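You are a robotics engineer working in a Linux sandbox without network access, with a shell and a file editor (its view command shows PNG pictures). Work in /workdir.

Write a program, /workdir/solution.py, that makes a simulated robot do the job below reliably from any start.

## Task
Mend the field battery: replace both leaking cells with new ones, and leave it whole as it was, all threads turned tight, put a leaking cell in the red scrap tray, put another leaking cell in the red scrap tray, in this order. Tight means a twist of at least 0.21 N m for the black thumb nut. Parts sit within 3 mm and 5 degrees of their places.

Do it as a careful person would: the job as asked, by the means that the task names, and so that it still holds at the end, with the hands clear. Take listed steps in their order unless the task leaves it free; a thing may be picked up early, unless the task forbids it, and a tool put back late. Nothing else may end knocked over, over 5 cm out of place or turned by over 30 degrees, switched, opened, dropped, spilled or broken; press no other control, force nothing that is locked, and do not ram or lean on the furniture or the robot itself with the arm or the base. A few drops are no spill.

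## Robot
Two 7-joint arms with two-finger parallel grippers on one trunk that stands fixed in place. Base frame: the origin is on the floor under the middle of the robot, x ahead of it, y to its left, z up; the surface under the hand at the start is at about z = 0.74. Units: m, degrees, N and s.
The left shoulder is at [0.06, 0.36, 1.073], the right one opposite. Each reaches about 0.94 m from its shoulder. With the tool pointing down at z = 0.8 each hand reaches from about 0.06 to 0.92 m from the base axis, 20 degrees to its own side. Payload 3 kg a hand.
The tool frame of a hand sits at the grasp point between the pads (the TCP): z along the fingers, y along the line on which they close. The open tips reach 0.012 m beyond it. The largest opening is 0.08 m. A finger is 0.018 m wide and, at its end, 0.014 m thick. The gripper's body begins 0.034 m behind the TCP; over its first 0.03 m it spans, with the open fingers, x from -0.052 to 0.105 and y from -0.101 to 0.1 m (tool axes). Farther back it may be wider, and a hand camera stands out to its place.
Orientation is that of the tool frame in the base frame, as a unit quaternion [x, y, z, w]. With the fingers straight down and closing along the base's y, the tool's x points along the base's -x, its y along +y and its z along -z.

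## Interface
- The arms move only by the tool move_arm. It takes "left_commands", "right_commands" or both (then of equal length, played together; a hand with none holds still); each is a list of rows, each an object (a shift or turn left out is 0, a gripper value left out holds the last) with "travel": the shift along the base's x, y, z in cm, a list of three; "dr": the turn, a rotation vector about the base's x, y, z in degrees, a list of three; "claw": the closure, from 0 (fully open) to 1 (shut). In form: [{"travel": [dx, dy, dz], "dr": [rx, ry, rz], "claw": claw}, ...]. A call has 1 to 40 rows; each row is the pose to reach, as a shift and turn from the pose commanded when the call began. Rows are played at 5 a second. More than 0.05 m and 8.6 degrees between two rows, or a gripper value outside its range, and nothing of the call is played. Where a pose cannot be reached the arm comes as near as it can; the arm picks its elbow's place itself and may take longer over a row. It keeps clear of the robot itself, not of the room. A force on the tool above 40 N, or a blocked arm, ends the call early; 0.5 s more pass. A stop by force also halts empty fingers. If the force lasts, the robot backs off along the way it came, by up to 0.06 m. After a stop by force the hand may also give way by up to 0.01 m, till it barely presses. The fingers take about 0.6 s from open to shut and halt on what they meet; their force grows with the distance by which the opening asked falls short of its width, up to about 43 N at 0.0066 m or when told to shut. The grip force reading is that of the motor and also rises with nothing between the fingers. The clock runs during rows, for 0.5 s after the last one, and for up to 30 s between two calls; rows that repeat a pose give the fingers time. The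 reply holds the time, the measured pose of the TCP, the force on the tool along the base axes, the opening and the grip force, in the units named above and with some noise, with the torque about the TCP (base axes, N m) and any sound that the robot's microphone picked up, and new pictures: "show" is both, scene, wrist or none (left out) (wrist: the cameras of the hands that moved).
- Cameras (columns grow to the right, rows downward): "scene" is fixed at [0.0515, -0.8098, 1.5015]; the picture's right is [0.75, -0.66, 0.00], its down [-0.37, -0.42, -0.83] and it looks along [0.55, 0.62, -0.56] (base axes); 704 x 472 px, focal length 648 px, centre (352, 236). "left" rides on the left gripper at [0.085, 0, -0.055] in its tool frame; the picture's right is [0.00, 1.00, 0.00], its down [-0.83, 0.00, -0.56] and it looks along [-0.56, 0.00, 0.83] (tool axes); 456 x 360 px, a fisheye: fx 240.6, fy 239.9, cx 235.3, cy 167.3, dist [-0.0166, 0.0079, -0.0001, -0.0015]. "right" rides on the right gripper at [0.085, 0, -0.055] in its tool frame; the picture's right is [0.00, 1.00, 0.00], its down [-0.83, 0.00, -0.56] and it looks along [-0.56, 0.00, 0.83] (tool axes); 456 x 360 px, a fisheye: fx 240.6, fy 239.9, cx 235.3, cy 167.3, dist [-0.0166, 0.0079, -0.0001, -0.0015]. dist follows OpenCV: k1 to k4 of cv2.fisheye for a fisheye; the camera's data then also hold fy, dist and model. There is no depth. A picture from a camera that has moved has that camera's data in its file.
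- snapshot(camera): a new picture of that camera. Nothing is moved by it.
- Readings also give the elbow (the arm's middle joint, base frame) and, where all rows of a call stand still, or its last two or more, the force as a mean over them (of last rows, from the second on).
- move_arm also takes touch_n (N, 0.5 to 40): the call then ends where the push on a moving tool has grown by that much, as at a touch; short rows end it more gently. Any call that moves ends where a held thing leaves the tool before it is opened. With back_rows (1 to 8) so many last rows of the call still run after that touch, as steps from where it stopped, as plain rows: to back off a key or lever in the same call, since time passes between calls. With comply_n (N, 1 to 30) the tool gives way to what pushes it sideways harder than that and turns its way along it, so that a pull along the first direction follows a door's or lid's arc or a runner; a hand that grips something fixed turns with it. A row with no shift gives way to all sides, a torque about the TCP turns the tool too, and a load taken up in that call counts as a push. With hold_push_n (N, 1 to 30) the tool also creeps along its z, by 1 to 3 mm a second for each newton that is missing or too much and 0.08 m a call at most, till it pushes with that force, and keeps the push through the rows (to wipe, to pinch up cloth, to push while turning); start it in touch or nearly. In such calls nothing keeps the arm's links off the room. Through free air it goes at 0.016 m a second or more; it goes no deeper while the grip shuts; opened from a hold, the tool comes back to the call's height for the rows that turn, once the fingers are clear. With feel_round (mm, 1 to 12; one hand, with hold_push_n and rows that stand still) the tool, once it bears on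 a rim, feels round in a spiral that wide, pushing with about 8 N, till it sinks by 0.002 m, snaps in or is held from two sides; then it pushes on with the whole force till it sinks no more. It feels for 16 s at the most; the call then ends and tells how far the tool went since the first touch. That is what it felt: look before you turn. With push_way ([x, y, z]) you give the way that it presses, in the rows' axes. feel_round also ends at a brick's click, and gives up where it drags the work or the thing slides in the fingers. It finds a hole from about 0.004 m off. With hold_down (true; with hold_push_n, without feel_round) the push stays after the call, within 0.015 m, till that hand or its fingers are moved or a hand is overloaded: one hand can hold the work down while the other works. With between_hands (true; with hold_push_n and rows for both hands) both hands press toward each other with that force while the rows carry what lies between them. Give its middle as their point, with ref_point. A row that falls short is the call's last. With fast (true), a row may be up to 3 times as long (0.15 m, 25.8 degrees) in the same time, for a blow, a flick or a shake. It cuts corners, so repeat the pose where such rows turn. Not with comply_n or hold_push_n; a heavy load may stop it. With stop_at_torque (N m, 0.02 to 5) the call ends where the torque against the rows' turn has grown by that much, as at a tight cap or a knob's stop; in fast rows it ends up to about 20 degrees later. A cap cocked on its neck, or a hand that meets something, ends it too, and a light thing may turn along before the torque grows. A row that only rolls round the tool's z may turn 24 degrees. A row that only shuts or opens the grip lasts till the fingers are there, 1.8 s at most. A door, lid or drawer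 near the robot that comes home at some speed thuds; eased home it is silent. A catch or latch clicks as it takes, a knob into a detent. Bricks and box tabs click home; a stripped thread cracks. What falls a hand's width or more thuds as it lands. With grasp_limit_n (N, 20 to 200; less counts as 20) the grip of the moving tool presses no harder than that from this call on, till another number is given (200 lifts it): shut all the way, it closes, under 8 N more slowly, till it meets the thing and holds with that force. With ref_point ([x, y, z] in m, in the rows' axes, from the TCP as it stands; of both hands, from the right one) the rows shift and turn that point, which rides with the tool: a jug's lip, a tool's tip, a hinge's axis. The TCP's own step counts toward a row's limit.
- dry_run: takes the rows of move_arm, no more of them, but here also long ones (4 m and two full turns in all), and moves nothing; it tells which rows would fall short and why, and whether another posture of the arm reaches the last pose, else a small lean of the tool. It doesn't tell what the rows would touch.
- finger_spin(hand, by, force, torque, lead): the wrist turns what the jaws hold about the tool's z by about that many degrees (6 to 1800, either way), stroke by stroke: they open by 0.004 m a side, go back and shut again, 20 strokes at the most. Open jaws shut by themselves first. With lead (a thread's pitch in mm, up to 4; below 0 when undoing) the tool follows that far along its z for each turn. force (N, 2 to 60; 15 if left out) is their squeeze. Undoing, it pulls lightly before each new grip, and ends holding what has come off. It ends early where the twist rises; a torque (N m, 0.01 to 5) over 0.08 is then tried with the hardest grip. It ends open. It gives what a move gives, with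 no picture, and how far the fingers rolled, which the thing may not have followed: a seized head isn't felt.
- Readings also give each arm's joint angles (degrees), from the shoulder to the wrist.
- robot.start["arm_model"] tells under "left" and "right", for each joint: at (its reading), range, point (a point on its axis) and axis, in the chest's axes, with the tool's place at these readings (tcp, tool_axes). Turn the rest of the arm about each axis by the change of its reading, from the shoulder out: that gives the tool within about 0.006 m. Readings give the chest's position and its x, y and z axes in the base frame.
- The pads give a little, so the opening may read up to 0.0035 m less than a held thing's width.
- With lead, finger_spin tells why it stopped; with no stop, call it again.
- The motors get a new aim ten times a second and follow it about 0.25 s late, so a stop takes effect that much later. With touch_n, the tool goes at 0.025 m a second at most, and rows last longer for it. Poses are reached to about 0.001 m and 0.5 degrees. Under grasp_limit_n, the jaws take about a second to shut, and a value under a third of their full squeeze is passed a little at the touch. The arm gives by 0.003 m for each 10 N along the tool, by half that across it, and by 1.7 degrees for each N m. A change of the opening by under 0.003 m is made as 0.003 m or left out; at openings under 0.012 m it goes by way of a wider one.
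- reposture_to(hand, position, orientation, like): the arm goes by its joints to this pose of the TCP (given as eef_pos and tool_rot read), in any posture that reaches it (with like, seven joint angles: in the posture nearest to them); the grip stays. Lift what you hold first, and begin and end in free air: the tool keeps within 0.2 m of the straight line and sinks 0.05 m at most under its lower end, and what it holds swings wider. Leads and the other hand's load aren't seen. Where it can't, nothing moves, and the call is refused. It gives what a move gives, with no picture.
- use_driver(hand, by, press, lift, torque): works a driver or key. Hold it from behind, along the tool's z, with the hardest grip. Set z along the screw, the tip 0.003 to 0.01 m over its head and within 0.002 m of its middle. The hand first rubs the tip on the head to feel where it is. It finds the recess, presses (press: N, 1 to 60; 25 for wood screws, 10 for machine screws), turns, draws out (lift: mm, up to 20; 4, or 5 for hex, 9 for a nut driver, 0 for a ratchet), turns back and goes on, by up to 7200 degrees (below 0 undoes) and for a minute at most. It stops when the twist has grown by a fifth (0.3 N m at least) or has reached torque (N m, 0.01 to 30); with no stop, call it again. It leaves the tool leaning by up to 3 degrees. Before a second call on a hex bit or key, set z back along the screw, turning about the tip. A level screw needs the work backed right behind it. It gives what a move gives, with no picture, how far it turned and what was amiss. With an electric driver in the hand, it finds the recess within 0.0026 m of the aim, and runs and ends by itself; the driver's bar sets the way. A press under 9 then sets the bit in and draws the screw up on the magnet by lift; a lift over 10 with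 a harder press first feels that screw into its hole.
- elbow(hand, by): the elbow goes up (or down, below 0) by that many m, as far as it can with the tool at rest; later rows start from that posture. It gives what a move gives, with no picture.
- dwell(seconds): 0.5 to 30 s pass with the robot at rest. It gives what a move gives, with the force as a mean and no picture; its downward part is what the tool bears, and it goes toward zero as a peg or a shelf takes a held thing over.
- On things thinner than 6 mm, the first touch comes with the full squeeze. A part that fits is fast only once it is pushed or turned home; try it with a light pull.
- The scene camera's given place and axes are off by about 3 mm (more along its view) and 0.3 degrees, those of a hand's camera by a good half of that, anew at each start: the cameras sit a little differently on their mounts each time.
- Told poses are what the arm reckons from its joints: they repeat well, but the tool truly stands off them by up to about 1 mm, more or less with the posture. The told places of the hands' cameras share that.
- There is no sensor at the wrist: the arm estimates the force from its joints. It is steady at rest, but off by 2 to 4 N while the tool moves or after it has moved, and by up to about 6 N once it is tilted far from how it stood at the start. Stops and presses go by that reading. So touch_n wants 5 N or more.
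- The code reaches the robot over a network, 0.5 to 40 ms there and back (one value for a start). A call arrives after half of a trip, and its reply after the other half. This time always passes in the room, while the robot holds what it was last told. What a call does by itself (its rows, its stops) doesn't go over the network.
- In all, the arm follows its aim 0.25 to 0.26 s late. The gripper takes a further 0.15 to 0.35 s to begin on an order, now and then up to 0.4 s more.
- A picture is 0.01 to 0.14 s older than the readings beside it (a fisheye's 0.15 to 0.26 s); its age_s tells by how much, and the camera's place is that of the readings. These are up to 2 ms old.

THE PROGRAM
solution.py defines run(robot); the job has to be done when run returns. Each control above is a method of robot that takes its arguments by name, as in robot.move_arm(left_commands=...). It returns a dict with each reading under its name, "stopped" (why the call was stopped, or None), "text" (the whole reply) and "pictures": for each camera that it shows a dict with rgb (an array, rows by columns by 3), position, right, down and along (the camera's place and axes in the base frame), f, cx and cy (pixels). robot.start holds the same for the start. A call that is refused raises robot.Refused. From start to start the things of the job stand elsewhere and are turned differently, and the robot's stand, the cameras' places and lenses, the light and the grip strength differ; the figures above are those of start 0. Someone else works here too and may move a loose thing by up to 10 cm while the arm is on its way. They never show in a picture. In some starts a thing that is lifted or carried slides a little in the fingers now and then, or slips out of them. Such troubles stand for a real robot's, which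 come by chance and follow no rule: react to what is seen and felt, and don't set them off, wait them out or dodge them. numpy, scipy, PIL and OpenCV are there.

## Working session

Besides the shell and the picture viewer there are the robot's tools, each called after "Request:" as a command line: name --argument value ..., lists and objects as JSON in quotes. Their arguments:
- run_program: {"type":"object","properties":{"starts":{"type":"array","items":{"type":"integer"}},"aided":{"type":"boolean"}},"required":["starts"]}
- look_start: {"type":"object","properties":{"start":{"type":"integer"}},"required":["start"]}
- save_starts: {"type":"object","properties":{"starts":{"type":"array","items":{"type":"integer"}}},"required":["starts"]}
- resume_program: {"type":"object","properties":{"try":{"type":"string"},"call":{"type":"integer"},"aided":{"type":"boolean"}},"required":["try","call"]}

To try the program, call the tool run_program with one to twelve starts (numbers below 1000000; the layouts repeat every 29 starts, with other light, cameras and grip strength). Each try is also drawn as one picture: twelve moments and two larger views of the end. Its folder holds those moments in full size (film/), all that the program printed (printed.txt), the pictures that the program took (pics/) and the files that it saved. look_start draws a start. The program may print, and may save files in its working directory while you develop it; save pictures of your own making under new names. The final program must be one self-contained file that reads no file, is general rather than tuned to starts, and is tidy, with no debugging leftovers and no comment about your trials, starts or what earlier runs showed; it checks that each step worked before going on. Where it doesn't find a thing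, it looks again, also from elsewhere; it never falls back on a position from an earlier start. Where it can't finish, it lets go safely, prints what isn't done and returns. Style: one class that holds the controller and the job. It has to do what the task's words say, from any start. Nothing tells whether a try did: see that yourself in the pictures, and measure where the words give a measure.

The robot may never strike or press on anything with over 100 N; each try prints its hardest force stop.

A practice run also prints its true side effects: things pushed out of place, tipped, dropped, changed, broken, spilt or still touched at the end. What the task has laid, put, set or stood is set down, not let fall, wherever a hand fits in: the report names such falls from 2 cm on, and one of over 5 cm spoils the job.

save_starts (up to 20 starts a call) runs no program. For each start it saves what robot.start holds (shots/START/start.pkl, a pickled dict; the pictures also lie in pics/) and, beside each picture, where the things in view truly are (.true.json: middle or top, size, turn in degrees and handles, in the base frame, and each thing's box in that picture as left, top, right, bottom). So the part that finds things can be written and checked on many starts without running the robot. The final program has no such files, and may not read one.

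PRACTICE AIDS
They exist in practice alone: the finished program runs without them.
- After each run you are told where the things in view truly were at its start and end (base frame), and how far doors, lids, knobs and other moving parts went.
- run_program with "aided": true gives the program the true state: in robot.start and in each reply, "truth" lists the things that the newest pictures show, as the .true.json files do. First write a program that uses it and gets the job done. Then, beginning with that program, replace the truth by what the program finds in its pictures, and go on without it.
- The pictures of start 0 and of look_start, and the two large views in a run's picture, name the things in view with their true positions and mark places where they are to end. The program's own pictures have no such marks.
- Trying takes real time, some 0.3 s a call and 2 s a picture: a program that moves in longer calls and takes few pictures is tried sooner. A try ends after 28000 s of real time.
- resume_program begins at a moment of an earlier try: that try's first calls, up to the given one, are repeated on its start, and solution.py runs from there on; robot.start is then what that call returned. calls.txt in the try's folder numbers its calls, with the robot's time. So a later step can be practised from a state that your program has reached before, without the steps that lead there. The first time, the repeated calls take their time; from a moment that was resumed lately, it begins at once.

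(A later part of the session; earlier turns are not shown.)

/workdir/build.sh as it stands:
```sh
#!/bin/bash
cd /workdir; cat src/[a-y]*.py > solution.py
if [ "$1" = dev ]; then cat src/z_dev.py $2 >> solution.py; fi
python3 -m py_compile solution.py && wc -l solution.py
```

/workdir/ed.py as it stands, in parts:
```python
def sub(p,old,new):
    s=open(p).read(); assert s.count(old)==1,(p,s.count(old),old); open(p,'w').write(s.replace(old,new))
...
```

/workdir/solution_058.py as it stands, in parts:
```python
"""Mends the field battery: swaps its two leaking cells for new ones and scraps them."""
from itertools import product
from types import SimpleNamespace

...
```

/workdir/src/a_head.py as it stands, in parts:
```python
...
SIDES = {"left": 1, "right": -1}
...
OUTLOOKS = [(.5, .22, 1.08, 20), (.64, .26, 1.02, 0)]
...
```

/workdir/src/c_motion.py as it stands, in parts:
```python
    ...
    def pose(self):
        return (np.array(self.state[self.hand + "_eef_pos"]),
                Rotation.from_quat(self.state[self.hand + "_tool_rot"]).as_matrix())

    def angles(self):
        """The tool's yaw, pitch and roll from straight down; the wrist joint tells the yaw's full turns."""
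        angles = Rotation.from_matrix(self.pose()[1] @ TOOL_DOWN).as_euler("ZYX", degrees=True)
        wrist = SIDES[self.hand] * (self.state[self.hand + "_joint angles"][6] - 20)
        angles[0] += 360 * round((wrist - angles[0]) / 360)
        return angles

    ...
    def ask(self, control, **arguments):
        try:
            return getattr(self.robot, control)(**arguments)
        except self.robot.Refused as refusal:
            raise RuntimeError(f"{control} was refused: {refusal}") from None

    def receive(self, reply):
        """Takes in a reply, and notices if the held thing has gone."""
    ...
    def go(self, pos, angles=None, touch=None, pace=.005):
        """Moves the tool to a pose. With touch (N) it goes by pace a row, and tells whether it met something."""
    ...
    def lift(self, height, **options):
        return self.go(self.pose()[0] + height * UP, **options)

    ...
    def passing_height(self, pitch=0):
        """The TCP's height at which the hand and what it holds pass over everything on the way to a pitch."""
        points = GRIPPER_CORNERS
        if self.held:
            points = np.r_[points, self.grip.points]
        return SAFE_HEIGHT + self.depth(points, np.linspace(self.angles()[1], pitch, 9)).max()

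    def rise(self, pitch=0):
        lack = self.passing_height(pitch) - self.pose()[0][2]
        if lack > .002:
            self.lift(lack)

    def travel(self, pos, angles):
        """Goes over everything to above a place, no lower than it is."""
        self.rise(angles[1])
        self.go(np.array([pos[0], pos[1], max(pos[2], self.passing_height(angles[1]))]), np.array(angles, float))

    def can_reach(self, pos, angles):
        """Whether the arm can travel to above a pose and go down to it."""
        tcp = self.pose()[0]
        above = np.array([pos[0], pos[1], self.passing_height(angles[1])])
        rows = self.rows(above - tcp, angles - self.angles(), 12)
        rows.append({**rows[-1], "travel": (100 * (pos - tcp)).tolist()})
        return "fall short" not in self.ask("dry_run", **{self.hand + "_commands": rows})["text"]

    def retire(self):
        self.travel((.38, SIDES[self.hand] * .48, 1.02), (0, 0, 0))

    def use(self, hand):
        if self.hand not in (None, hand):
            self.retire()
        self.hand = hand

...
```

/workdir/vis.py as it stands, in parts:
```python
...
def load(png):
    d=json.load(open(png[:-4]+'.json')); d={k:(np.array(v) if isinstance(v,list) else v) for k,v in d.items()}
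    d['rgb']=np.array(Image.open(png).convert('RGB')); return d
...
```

```bash
cd /workdir && cp -r src src_066 && cat ed.py && python3 - <<'E'
from ed import *
sub(M, '''    def travel(self, pos, angles):
        """Goes over everything to above a place, no lower than it is."""
        self.rise(angles[1])
        self.go(np.array([pos[0], pos[1], max(pos[2], self.passing_height(angles[1]))]), np.array(angles, float))
''', '''    def travel(self, pos, angles):
        """Goes over everything to above a place, no lower than it is."""
        self.rise(angles[1])
        above = np.array([pos[0], pos[1], max(pos[2], self.passing_height(angles[1]))])
        self.go(above, np.array(angles, float))
        if not self.held and self.contorted() and np.linalg.norm(self.pose()[0] - above) > .02:
            self.unwind()
            self.go(above, np.array(angles, float))

    def contorted(self):
        """Whether slanted grasps have rolled the forearm over, which can leave the arm caught at its joints' ends."""
        return abs(self.state[self.hand + "_joint angles"][4]) > 90

    def unwind(self):
        """Brings the arm back into the posture in which it began."""
        position, orientation, like = (list(self.robot.start[f"{self.hand}_{reading}"])
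                                       for reading in ("eef_pos", "tool_rot", "joint angles"))
        self.lift(max(position[2] - self.pose()[0][2], 0))
        self.receive(self.ask("reposture_to", hand=self.hand, position=position, orientation=orientation, like=like))
''')
E
cat > x_flip.py <<'E'


class Flip(Dev):
    def run(self):
        for hand in SIDES:
            self.hand = hand
            self.retire()
        P = [((0.4084, -0.3418, 0.8757), (-31.2, -25.1, 0)), ((0.4216, -0.3293, 0.9302), (-89.8, 0, 0)), ((0.4413, -0.3493, 0.93), (179.7, 0, 0)),
             ((0.5, -0.22, 1.08), (0, 20, 0)), ((0.38, -0.48, 1.02), (0, 0, 0)), ((0.409, -0.3427, 0.8716), (-31, 0, 0)), ((0.409, -0.3427, 0.80), (-31, 0, 0)), ((0.409, -0.3427, 0.879), (-31, 0, 0)),
             ((0.4138, -0.432, 0.8784), (180, 0, 0)), ((0.3861, -0.4327, 0.8786), (0, -30, 0)), ((0.3861, -0.4327, 0.80), (0, -30, 0)), ((0.3861, -0.4327, 0.8786), (0, -30, 0)),
             ((0.3993, -0.4126, 0.93), (-90, 0, 0)), ((0.38, -0.4318, 0.93), (0, 0, 0)), ((0.40, -0.4526, 0.93), (90, 0, 0)), ((0.42, -0.4327, 0.93), (180, 0, 0)),
             ((0.5, -0.22, 1.08), (0, 20, 0)), ((0.64, -0.26, 1.02), (0, 0, 0)), ((0.38, -0.48, 1.02), (0, 0, 0)),
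             ((0.3863, -0.4323, 0.8756), (179, 35, 0)), ((0.3863, -0.4323, 0.80), (179, 35, 0)), ((0.3863, -0.4323, 0.9), (179, 35, 0)),
             ((0.4, -0.4325, 0.9064), (90, -46.7, 0)), ((0.4, -0.4325, 0.82), (90, -46.7, 0)), ((0.4, -0.4325, 0.9064), (90, -46.7, 0)),
             ((0.4075, -0.3721, 0.9058), (0, -30, 0)), ((0.441, -0.372, 0.93), (180, 0, 0))]
        def show(tag):
            print(tag, np.round(self.pose()[0], 3), np.round(self.angles()), self.state["right_joint angles"], self.state["right_elbow"], self.state["stopped"])
        for pos, ang in P:
            self.go(np.array(pos), np.array(ang, float)); show("go")
        for x, y, z, pitch in OUTLOOKS:
            self.travel((x, -y, z), (0, pitch, 0)); show("outlook")
        self.retire(); show("retire")


def run(robot):
    Flip(robot).run()
E
./build.sh dev x_flip.py
```

```text
def sub(p,old,new):
    s=open(p).read(); assert s.count(old)==1,(p,s.count(old),old); open(p,'w').write(s.replace(old,new))
def block(p,a,b,new):
    s=open(p).read(); i=s.index(a); j=s.index(b,i); open(p,'w').write(s[:i]+new+s[j:])
V='src/b_vision.py'; J='src/d_job.py'; H='src/a_head.py'; M='src/c_motion.py'; Z='src/z_dev.py'
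1788 solution.py
```

Request:
run_program --starts '[106]' --aided true

```text
start 106: the program ran to its end; ended at 104 s after 36 calls; force stops 0; side effects: none; picture: runs/067_start106/film.png
truly, at the start (base frame, m): blue dry cell middle [0.585, 0.065, 0.778], turned -90.0 degrees; blue dry cell middle [0.585, 0.019, 0.778], turned -90.0 degrees; blue dry cell middle [0.625, -0.298, 0.77], turned 98.0 degrees; blue dry cell middle [0.477, -0.309, 0.776], turned -72.0 degrees; blue dry cell middle [0.585, -0.119, 0.778], turned -90.0 degrees; blue dry cell middle [0.585, -0.165, 0.778], turned -90.0 degrees; yellow cell link middle [0.585, 0.042, 0.819], turned -90.0 degrees; yellow cell link middle [0.585, -0.05, 0.819], turned -90.0 degrees; yellow cell link middle [0.585, -0.142, 0.819], turned -90.0 degrees; clamp bar middle [0.585, -0.05, 0.82], turned -90.0 degrees; black thumb nut middle [0.585, 0.11, 0.833], turned -90.0 degrees; black thumb nut middle [0.585, -0.21, 0.833], turned -90.0 degrees; leaking cell middle [0.585, -0.027, 0.778], turned -90.0 degrees; leaking cell middle [0.585, -0.073, 0.778], turned -90.0 degrees; cells scrap top [0.55, 0.237, 0.744], turned -106.0 degrees; red scrap tray middle [0.55, 0.237, 0.76], turned -106.0 degrees
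truly, at the end (base frame, m): blue dry cell middle [0.585, 0.065, 0.778], turned -90.0 degrees; blue dry cell middle [0.585, 0.019, 0.778], turned -90.0 degrees; blue dry cell middle [0.625, -0.298, 0.77], turned 98.0 degrees; blue dry cell middle [0.477, -0.309, 0.776], turned -72.0 degrees; blue dry cell middle [0.585, -0.119, 0.778], turned -90.0 degrees; blue dry cell middle [0.585, -0.165, 0.778], turned -90.0 degrees; yellow cell link middle [0.585, 0.042, 0.819], turned -90.0 degrees; yellow cell link middle [0.585, -0.05, 0.819], turned -90.0 degrees; yellow cell link middle [0.585, -0.142, 0.819], turned -90.0 degrees; clamp bar middle [0.585, -0.05, 0.82], turned -90.0 degrees; black thumb nut middle [0.585, 0.11, 0.833], turned -90.0 degrees; black thumb nut middle [0.585, -0.21, 0.833], turned -90.0 degrees; leaking cell middle [0.585, -0.027, 0.778], turned -90.0 degrees; leaking cell middle [0.585, -0.073, 0.778], turned -90.0 degrees; cells scrap top [0.55, 0.237, 0.744], turned -106.0 degrees; spare cell block middle [0.487, -0.34, 0.755], turned -72.0 degrees
95, 1.3699] None
go [ 0.386 -0.433  0.879] [  0. -29.  -0.] [-8.8, -8.3, 5.5, 161.4, 137.9, 3.4, -140.6] [0.096, -0.3582, 1.3981] None
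go [ 0.386 -0.432  0.8  ] [360. -30.  -0.] [-18.5, 8.3, 6.7, 157.3, 161.4, 16.2, -172.9] [0.1829, -0.391, 1.3739] None
go [ 0.386 -0.432  0.878] [  0. -30.  -0.] [110.0, 41.7, -99.9, 171.2, 116.7, 35.8, -93.7] [0.068, -0.145, 1.318] None
go [ 0.399 -0.413  0.93 ] [-90.  -0.   0.] [107.4, 53.0, -108.5, 160.1, 59.4, 61.1, 39.1] [0.0639, -0.1111, 1.284] None
go [ 0.38  -0.432  0.929] [0. 0. 0.] [117.1, 39.5, -121.5, 164.4, 45.5, 49.5, -45.3] [0.0461, -0.179, 1.344] None
go [ 0.4   -0.452  0.931] [90.  0. -0.] [126.7, 25.6, -136.8, 162.4, 27.3, 40.0, -124.7] [0.056, -0.26, 1.3839] None
go [ 0.42  -0.433  0.93 ] [180.   0.   0.] [136.3, 20.1, -144.5, 160.4, 19.0, 37.6, -205.0] [0.0601, -0.2942, 1.3931] None
go [ 0.5  -0.22  1.08] [-0. 20. -0.] [98.2, 49.7, -103.3, 114.9, 41.7, 102.4, -19.1] [0.1069, -0.1219, 1.292] None
go [ 0.64 -0.26  1.02] [0. 0. 0.] [80.8, 53.5, -89.5, 109.6, 55.2, 78.2, -24.9] [0.1821, -0.122, 1.2611] None
go [ 0.38  -0.48   1.019] [ 0. -0.  0.] [101.1, 57.4, -125.0, 155.6, 46.3, 73.2, -58.2] [0.0801, -0.1108, 1.283] None
go [ 0.387 -0.44   0.903] [148.  28.   0.] [164.1, 9.8, -151.2, 173.3, 72.8, -15.8, -209.2] [0.0871, -0.3271, 1.397] None
go [ 0.387 -0.44   0.902] [148.  28.   0.] [164.8, 9.8, -152.3, 173.9, 69.9, -16.0, -207.1] [0.0882, -0.328, 1.397] None
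go [ 0.388 -0.439  0.903] [150.  28.   1.] [163.4, 10.0, -150.5, 173.4, 71.8, -15.4, -209.9] [0.0869, -0.326, 1.3968] None
go [ 0.388 -0.439  0.903] [149.  28.   1.] [153.3, 11.6, -140.2, 173.3, 72.3, -12.6, -209.1] [0.0821, -0.3121, 1.395] None
go [ 0.401 -0.433  0.82 ] [ 90. -47.   0.] [31.3, 26.7, -57.9, 145.9, 65.4, 74.8, -170.6] [0.2509, -0.3259, 1.336] None
go [ 0.4   -0.432  0.906] [ 90. -47.   0.] [47.8, -8.1, -78.0, 151.4, 36.9, 61.5, -145.6] [0.1012, -0.4349, 1.3879] None
go [ 0.407 -0.373  0.906] [ -0. -30.   0.] [78.8, -27.7, -65.6, 173.6, 64.7, -32.8, -60.5] [0.1109, -0.4891, 1.369] None
go [ 0.418 -0.372  0.912] [ 56. -21.  -0.] [90.5, -36.2, -89.3, 140.5, 143.3, -32.5, -208.6] [0.144, -0.545, 1.3279] None
outlook [ 0.5  -0.22  1.08] [-0. 20. -0.] [11.5, -3.2, 3.8, 118.4, 5.4, 84.4, 14.0] [0.1219, -0.342, 1.3933] None
outlook [ 0.64 -0.26  1.02] [0. 0. 0.] [8.6, 9.8, 1.2, 113.7, 0.0, 56.6, 9.7] [0.193, -0.3379, 1.37] None
retire [ 0.381 -0.48   1.02 ] [0. 0. 0.] [-10.6, -34.1, -10.2, 158.9, -6.7, 55.1, -15.3] [-0.051, -0.354, 1.38] None
```

```bash
cd /workdir && cp src_066/c_motion.py src/c_motion.py && python3 - <<'E'
from ed import *
sub(M, '''            self.retire()
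        self.hand = hand

''', '''            self.retire()
        self.hand = hand
        upper_arm_roll, _, forearm_roll = np.abs(self.state[hand + "_joint angles"][2:5])
        if not self.held and (upper_arm_roll > 60 or forearm_roll > 90):
            self.unwind()

    def unwind(self):
        """Gives the arm its first posture again, for work near the shoulder can contort it till it is caught."""
        position, orientation, like = (list(self.robot.start[f"{self.hand}_{reading}"])
                                       for reading in ("eef_pos", "tool_rot", "joint angles"))
        self.lift(max(position[2] - self.pose()[0][2], 0))
        with suppress(self.robot.Refused):
            self.receive(self.robot.reposture_to(hand=self.hand, position=position, orientation=orientation, like=like))

''')
sub(H, 'from itertools import product\n', 'from contextlib import suppress\nfrom itertools import product\n')
import pickle,glob,numpy as np
S=[pickle.load(open(f,'rb')) for f in glob.glob('shots/*/start.pkl')]
for h in ('left','right'):
    for k in ('eef_pos','joint angles'):
        P=np.array([s[h+'_'+k] for s in S]); print(len(S),h,k,P.min(0),P.max(0))
E
./build.sh dev x_topple.py; awk 'length>120' src/[a-y]*.py
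```

```text
29 left eef_pos [0.4273 0.1567 0.9881] [0.6343 0.3657 1.0939]
29 left joint angles [ -0.5 -24.8  -0.3 108.2  -1.6  47.8  -0.6] [ 19.   13.3   8.6 157.    3.4  65.2  22.4]
29 right eef_pos [ 0.4727 -0.3096  1.0022] [ 0.6813 -0.0959  1.0956]
29 right joint angles [ -2.3 -19.1 -18.3  96.6  -7.9  48.9   5.4] [ 45.7  22.6  29.2 146.5   2.9  64.9  30.8]
1817 solution.py
```

Request:
run_program --starts '[106,113,107,110,115,118]' --aided true

```text
start 106: the program ran to its end; ended at 1079 s after 818 calls; force stops 0; side effects: cells leaky0 was dropped, not set down; leaking cell was let fall 6 cm into its place; picture: runs/068_start106/film.png
truly, at the start (base frame, m): blue dry cell middle [0.585, 0.065, 0.778], turned -90.0 degrees; blue dry cell middle [0.585, 0.019, 0.778], turned -90.0 degrees; blue dry cell middle [0.625, -0.298, 0.77], turned 98.0 degrees; blue dry cell middle [0.477, -0.309, 0.776], turned -72.0 degrees; blue dry cell middle [0.585, -0.119, 0.778], turned -90.0 degrees; blue dry cell middle [0.585, -0.165, 0.778], turned -90.0 degrees; yellow cell link middle [0.585, 0.042, 0.819], turned -90.0 degrees; yellow cell link middle [0.585, -0.05, 0.819], turned -90.0 degrees; yellow cell link middle [0.585, -0.142, 0.819], turned -90.0 degrees; clamp bar middle [0.585, -0.05, 0.82], turned -90.0 degrees; black thumb nut middle [0.585, 0.11, 0.833], turned -90.0 degrees; black thumb nut middle [0.585, -0.21, 0.833], turned -90.0 degrees; leaking cell middle [0.585, -0.027, 0.778], turned -90.0 degrees; leaking cell middle [0.585, -0.073, 0.778], turned -90.0 degrees; cells scrap top [0.55, 0.237, 0.744], turned -106.0 degrees; red scrap tray middle [0.55, 0.237, 0.76], turned -106.0 degrees
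truly, at the end (base frame, m): blue dry cell middle [0.585, 0.066, 0.778], turned -90.0 degrees; blue dry cell middle [0.585, 0.02, 0.778], turned -90.0 degrees; blue dry cell middle [0.625, -0.298, 0.77], turned 98.0 degrees; blue dry cell middle [0.585, -0.073, 0.778], turned -71.0 degrees; blue dry cell middle [0.585, -0.118, 0.778], turned -90.0 degrees; blue dry cell middle [0.585, -0.164, 0.778], turned -90.0 degrees; yellow cell link middle [0.585, 0.043, 0.819], turned -90.0 degrees; yellow cell link middle [0.351, 0.206, 0.758], turned -89.0 degrees; yellow cell link middle [0.585, -0.141, 0.819], turned -90.0 degrees; clamp bar middle [0.4, -0.049, 0.746], turned -90.0 degrees; black thumb nut middle [0.481, 0.048, 0.748], turned 78.0 degrees; black thumb nut middle [0.479, -0.16, 0.748], turned 118.0 degrees; leaking cell middle [0.575, 0.258, 0.761], turned -107.0 degrees; leaking cell middle [0.542, 0.212, 0.774], turned -147.0 degrees; cells scrap top [0.55, 0.236, 0.744], turned -106.0 degrees; spare cell block middle [0.487, -0.34, 0.755], turned -72.0 degrees
Trouble: the leaking cell slipped out of the fingers.
Trouble: the leaking cell slipped out of the fingers.
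Trouble: the new cell slipped out of the fingers.
Trouble: the new cell is not where it was.
Trouble: the new cell does not come to rest where it should.
Trouble: the leaking cell slipped out of the fingers.
Trouble: the leaking cell is not where it was.
Trouble: the leaking cell is out of reach.
A leaking cell has fallen into the tray and is left lying there.
The battery is mended, both cells are in the tray.
t 1078.8 cpu 106

start 113: the program ran to its end; ended at 844 s after 532 calls; force stops 0; side effects: cells leaky1 was dropped, not set down; leaking cell was let fall 6 cm into its place; picture: runs/068_start113/film.png
truly, at the start (base frame, m): blue dry cell middle [0.685, 0.115, 0.778], turned -90.0 degrees; blue dry cell middle [0.685, 0.069, 0.778], turned -90.0 degrees; blue dry cell middle [0.81, -0.266, 0.77], turned 178.0 degrees; blue dry cell middle [0.676, -0.262, 0.776], turned -106.0 degrees; blue dry cell middle [0.685, -0.069, 0.778], turned -90.0 degrees; blue dry cell middle [0.685, -0.115, 0.778], turned -90.0 degrees; yellow cell link middle [0.685, 0.092, 0.819], turned -90.0 degrees; yellow cell link middle [0.685, 0.0, 0.819], turned -90.0 degrees; yellow cell link middle [0.685, -0.092, 0.819], turned -90.0 degrees; clamp bar middle [0.685, 0.0, 0.82], turned -90.0 degrees; black thumb nut middle [0.685, 0.16, 0.833], turned -90.0 degrees; black thumb nut middle [0.685, -0.16, 0.833], turned -90.0 degrees; leaking cell middle [0.685, 0.023, 0.778], turned -90.0 degrees; leaking cell middle [0.685, -0.023, 0.778], turned -90.0 degrees; cells scrap top [0.644, 0.278, 0.744], turned -62.0 degrees; red scrap tray middle [0.644, 0.278, 0.76], turned -62.0 degrees
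truly, at the end (base frame, m): blue dry cell middle [0.684, 0.116, 0.778], turned -90.0 degrees; blue dry cell middle [0.684, 0.07, 0.778], turned -90.0 degrees; blue dry cell middle [0.81, -0.266, 0.77], turned 178.0 degrees; blue dry cell middle [0.683, -0.022, 0.778], turned -70.0 degrees; blue dry cell middle [0.683, -0.068, 0.778], turned -90.0 degrees; blue dry cell middle [0.683, -0.114, 0.778], turned -90.0 degrees; yellow cell link middle [0.684, 0.093, 0.819], turned -90.0 degrees; yellow cell link middle [0.465, 0.367, 0.758], turned -91.0 degrees; yellow cell link middle [0.683, -0.091, 0.819], turned -90.0 degrees; clamp bar middle [0.481, 0.0, 0.746], turned -90.0 degrees; black thumb nut middle [0.562, 0.112, 0.748], turned -102.0 degrees; black thumb nut middle [0.591, -0.176, 0.748], turned 117.0 degrees; leaking cell middle [0.63, 0.302, 0.774], turned -135.0 degrees; leaking cell middle [0.636, 0.245, 0.761], turned -64.0 degrees; cells scrap top [0.643, 0.278, 0.744], turned -63.0 degrees; red scrap tray middle [0.643, 0.278, 0.76], turned -63.0 degrees
Trouble: the leaking cell slipped out of the fingers.
Trouble: the leaking cell slipped out of the fingers.
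Trouble: the new cell slipped out of the fingers.
Trouble: the leaking cell slipped out of the fingers.
A leaking cell has fallen into the tray and is left lying there.
The battery is mended, both cells are in the tray.
t 843.9 cpu 84

start 107: the program ran to its end; ended at 900 s after 588 calls; force stops 2, the hardest at 40 N; side effects: cells leaky1 was dropped, not set down; leaking cell was let fall 6 cm into its place; picture: runs/068_start107/film.png
truly, at the start (base frame, m): blue dry cell middle [0.585, 0.165, 0.778], turned -90.0 degrees; blue dry cell middle [0.585, 0.119, 0.778], turned -90.0 degrees; blue dry cell middle [0.627, -0.229, 0.77], turned 12.0 degrees; blue dry cell middle [0.489, -0.145, 0.776], turned -88.0 degrees; blue dry cell middle [0.585, -0.019, 0.778], turned -90.0 degrees; blue dry cell middle [0.585, -0.065, 0.778], turned -90.0 degrees; yellow cell link middle [0.585, 0.142, 0.819], turned -90.0 degrees; yellow cell link middle [0.585, 0.05, 0.819], turned -90.0 degrees; yellow cell link middle [0.585, -0.042, 0.819], turned -90.0 degrees; clamp bar middle [0.585, 0.05, 0.82], turned -90.0 degrees; black thumb nut middle [0.585, 0.21, 0.833], turned -90.0 degrees; black thumb nut middle [0.585, -0.11, 0.833], turned -90.0 degrees; leaking cell middle [0.585, 0.073, 0.778], turned -90.0 degrees; leaking cell middle [0.585, 0.027, 0.778], turned -90.0 degrees; cells scrap top [0.457, 0.35, 0.744], turned -92.0 degrees; spare cell block middle [0.49, -0.176, 0.755], turned -88.0 degrees
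truly, at the end (base frame, m): blue dry cell middle [0.584, 0.165, 0.778], turned -90.0 degrees; blue dry cell middle [0.584, 0.119, 0.778], turned -90.0 degrees; blue dry cell middle [0.627, -0.229, 0.77], turned 12.0 degrees; blue dry cell middle [0.585, 0.028, 0.778], turned -41.0 degrees; blue dry cell middle [0.584, -0.019, 0.778], turned -90.0 degrees; blue dry cell middle [0.584, -0.065, 0.778], turned -90.0 degrees; yellow cell link middle [0.585, 0.142, 0.819], turned -90.0 degrees; yellow cell link middle [0.736, 0.208, 0.758], turned -90.0 degrees; yellow cell link middle [0.584, -0.042, 0.819], turned -90.0 degrees; clamp bar middle [0.4, 0.064, 0.746], turned -90.0 degrees; black thumb nut middle [0.479, 0.159, 0.748], turned -101.0 degrees; black thumb nut middle [0.48, -0.001, 0.748], turned 120.0 degrees; leaking cell middle [0.458, 0.379, 0.774], turned -97.0 degrees; leaking cell middle [0.474, 0.323, 0.761], turned -93.0 degrees; red scrap tray middle [0.457, 0.35, 0.76], turned -92.0 degrees; spare cell block middle [0.49, -0.176, 0.755], turned -87.0 degrees
Trouble: the leaking cell slipped out of the fingers.
Trouble: the leaking cell slipped out of the fingers.
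Trouble: the new cell slipped out of the fingers.
Trouble: the leaking cell slipped out of the fingers.
A leaking cell has fallen into the tray and is left lying there.
The battery is mended, both cells are in the tray.
t 899.8 cpu 88

start 110: the program ran to its end; ended at 844 s after 534 calls; force stops 0; side effects: leaking cell was let fall 5 cm into its place; picture: runs/068_start110/film.png
truly, at the start (base frame, m): blue dry cell middle [0.635, 0.165, 0.778], turned -90.0 degrees; blue dry cell middle [0.635, 0.119, 0.778], turned -90.0 degrees; blue dry cell middle [0.424, -0.24, 0.77], turned -52.0 degrees; blue dry cell middle [0.713, -0.212, 0.776], turned -120.0 degrees; blue dry cell middle [0.635, -0.019, 0.778], turned -90.0 degrees; blue dry cell middle [0.635, -0.065, 0.778], turned -90.0 degrees; yellow cell link middle [0.635, 0.142, 0.819], turned -90.0 degrees; yellow cell link middle [0.635, 0.05, 0.819], turned -90.0 degrees; yellow cell link middle [0.635, -0.042, 0.819], turned -90.0 degrees; clamp bar middle [0.635, 0.05, 0.82], turned -90.0 degrees; black thumb nut middle [0.635, 0.21, 0.833], turned -90.0 degrees; black thumb nut middle [0.635, -0.11, 0.833], turned -90.0 degrees; leaking cell middle [0.635, 0.073, 0.778], turned -90.0 degrees; leaking cell middle [0.635, 0.027, 0.778], turned -90.0 degrees; cells scrap top [0.622, 0.373, 0.744], turned -118.0 degrees; cell holder middle [0.635, 0.05, 0.789], turned -90.0 degrees
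truly, at the end (base frame, m): blue dry cell middle [0.634, 0.165, 0.778], turned -90.0 degrees; blue dry cell middle [0.634, 0.119, 0.778], turned -90.0 degrees; blue dry cell middle [0.424, -0.24, 0.77], turned -52.0 degrees; blue dry cell middle [0.634, 0.027, 0.778], turned 74.0 degrees; blue dry cell middle [0.634, -0.019, 0.778], turned -90.0 degrees; blue dry cell middle [0.634, -0.065, 0.778], turned -90.0 degrees; yellow cell link middle [0.634, 0.142, 0.819], turned -90.0 degrees; yellow cell link middle [0.424, 0.321, 0.758], turned -91.0 degrees; yellow cell link middle [0.634, -0.042, 0.819], turned -90.0 degrees; clamp bar middle [0.449, 0.048, 0.746], turned -91.0 degrees; black thumb nut middle [0.527, 0.192, 0.748], turned -99.0 degrees; black thumb nut middle [0.544, -0.144, 0.748], turned 120.0 degrees; leaking cell middle [0.633, 0.398, 0.774], turned -83.0 degrees; leaking cell middle [0.628, 0.339, 0.761], turned 62.0 degrees; cells scrap top [0.623, 0.373, 0.744], turned -117.0 degrees; red scrap tray middle [0.623, 0.373, 0.76], turned -117.0 degrees
Trouble: the leaking cell slipped out of the fingers.
Trouble: the leaking cell slipped out of the fingers.
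Trouble: the new cell slipped out of the fingers.
Trouble: the leaking cell slipped out of the fingers.
A leaking cell has fallen into the tray and is left lying there.
The battery is mended, both cells are in the tray.
t 844.4 cpu 83

start 115: the program ran to its end; ended at 849 s after 538 calls; force stops 0; side effects: leaking cell was let fall 5 cm into its place; picture: runs/068_start115/film.png
truly, at the start (base frame, m): blue dry cell middle [0.585, 0.115, 0.778], turned -90.0 degrees; blue dry cell middle [0.585, 0.069, 0.778], turned -90.0 degrees; blue dry cell middle [0.681, -0.099, 0.77], turned 31.0 degrees; blue dry cell middle [0.662, -0.266, 0.776], turned -107.0 degrees; blue dry cell middle [0.585, -0.069, 0.778], turned -90.0 degrees; blue dry cell middle [0.585, -0.115, 0.778], turned -90.0 degrees; yellow cell link middle [0.585, 0.092, 0.819], turned -90.0 degrees; yellow cell link middle [0.585, 0.0, 0.819], turned -90.0 degrees; yellow cell link middle [0.585, -0.092, 0.819], turned -90.0 degrees; clamp bar middle [0.585, 0.0, 0.82], turned -90.0 degrees; black thumb nut middle [0.585, 0.16, 0.833], turned -90.0 degrees; black thumb nut middle [0.585, -0.16, 0.833], turned -90.0 degrees; leaking cell middle [0.585, 0.023, 0.778], turned -90.0 degrees; leaking cell middle [0.585, -0.023, 0.778], turned -90.0 degrees; cells scrap top [0.52, 0.294, 0.744], turned -103.0 degrees; leaflet middle [0.832, -0.096, 0.873], turned -88.0 degrees
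truly, at the end (base frame, m): blue dry cell middle [0.585, 0.115, 0.778], turned -90.0 degrees; blue dry cell middle [0.585, 0.069, 0.778], turned -90.0 degrees; blue dry cell middle [0.681, -0.099, 0.77], turned 31.0 degrees; blue dry cell middle [0.585, -0.024, 0.778], turned -50.0 degrees; blue dry cell middle [0.584, -0.069, 0.778], turned -90.0 degrees; blue dry cell middle [0.584, -0.115, 0.778], turned -90.0 degrees; yellow cell link middle [0.585, 0.092, 0.819], turned -91.0 degrees; yellow cell link middle [0.407, -0.273, 0.758], turned -90.0 degrees; yellow cell link middle [0.584, -0.092, 0.819], turned -90.0 degrees; clamp bar middle [0.4, 0.0, 0.746], turned -91.0 degrees; black thumb nut middle [0.479, 0.096, 0.748], turned -101.0 degrees; black thumb nut middle [0.496, -0.193, 0.748], turned 121.0 degrees; leaking cell middle [0.527, 0.324, 0.774], turned -91.0 degrees; leaking cell middle [0.534, 0.264, 0.761], turned 78.0 degrees; cells scrap top [0.52, 0.294, 0.744], turned -102.0 degrees; red scrap tray middle [0.52, 0.294, 0.76], turned -102.0 degrees
Trouble: the leaking cell slipped out of the fingers.
Trouble: the leaking cell slipped out of the fingers.
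Trouble: the new cell slipped out of the fingers.
Trouble: the leaking cell slipped out of the fingers.
A leaking cell has fallen into the tray and is left lying there.
The battery is mended, both cells are in the tray.
t 849.2 cpu 80

start 118: the program ran to its end; ended at 1061 s after 693 calls; force stops 0; side effects: cells leaky0 was dropped, not set down; leaking cell was let fall 6 cm into its place; picture: runs/068_start118/film.png
truly, at the start (base frame, m): blue dry cell middle [0.635, 0.115, 0.778], turned -90.0 degrees; blue dry cell middle [0.635, 0.069, 0.778], turned -90.0 degrees; blue dry cell middle [0.701, -0.274, 0.77], turned -118.0 degrees; blue dry cell middle [0.589, -0.272, 0.776], turned -103.0 degrees; blue dry cell middle [0.635, -0.069, 0.778], turned -90.0 degrees; blue dry cell middle [0.635, -0.115, 0.778], turned -90.0 degrees; yellow cell link middle [0.635, 0.092, 0.819], turned -90.0 degrees; yellow cell link middle [0.635, 0.0, 0.819], turned -90.0 degrees; yellow cell link middle [0.635, -0.092, 0.819], turned -90.0 degrees; clamp bar middle [0.635, 0.0, 0.82], turned -90.0 degrees; black thumb nut middle [0.635, 0.16, 0.833], turned -90.0 degrees; black thumb nut middle [0.635, -0.16, 0.833], turned -90.0 degrees; leaking cell middle [0.635, 0.023, 0.778], turned -90.0 degrees; leaking cell middle [0.635, -0.023, 0.778], turned -90.0 degrees; cells scrap top [0.662, 0.292, 0.744], turned -126.0 degrees; spare cell block middle [0.582, -0.303, 0.755], turned -103.0 degrees
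truly, at the end (base frame, m): blue dry cell middle [0.636, 0.116, 0.778], turned -90.0 degrees; blue dry cell middle [0.636, 0.07, 0.778], turned -90.0 degrees; blue dry cell middle [0.701, -0.274, 0.77], turned -118.0 degrees; blue dry cell middle [0.636, -0.023, 0.778], turned -93.0 degrees; blue dry cell middle [0.636, -0.068, 0.778], turned -90.0 degrees; blue dry cell middle [0.636, -0.114, 0.778], turned -90.0 degrees; yellow cell link middle [0.636, 0.093, 0.819], turned -90.0 degrees; yellow cell link middle [0.448, 0.273, 0.758], turned -90.0 degrees; yellow cell link middle [0.636, -0.091, 0.819], turned -90.0 degrees; clamp bar middle [0.448, 0.0, 0.746], turned -90.0 degrees; black thumb nut middle [0.528, 0.16, 0.748], turned -99.0 degrees; black thumb nut middle [0.528, -0.128, 0.748], turned 117.0 degrees; leaking cell middle [0.693, 0.305, 0.761], turned 53.0 degrees; leaking cell middle [0.646, 0.273, 0.774], turned 32.0 degrees; cells scrap top [0.662, 0.292, 0.744], turned -126.0 degrees; spare cell block middle [0.582, -0.303, 0.755], turned -103.0 degrees
Trouble: the leaking cell slipped out of the fingers.
Trouble: the leaking cell slipped out of the fingers.
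Trouble: the new cell slipped out of the fingers.
Trouble: the new cell slipped out of the fingers.
Trouble: the new cell does not come to rest where it should.
Trouble: the new cell slipped out of the fingers.
Trouble: the leaking cell slipped out of the fingers.
A leaking cell has fallen into the tray and is left lying there.
The battery is mended, both cells are in the tray.
t 1061.0 cpu 114
```

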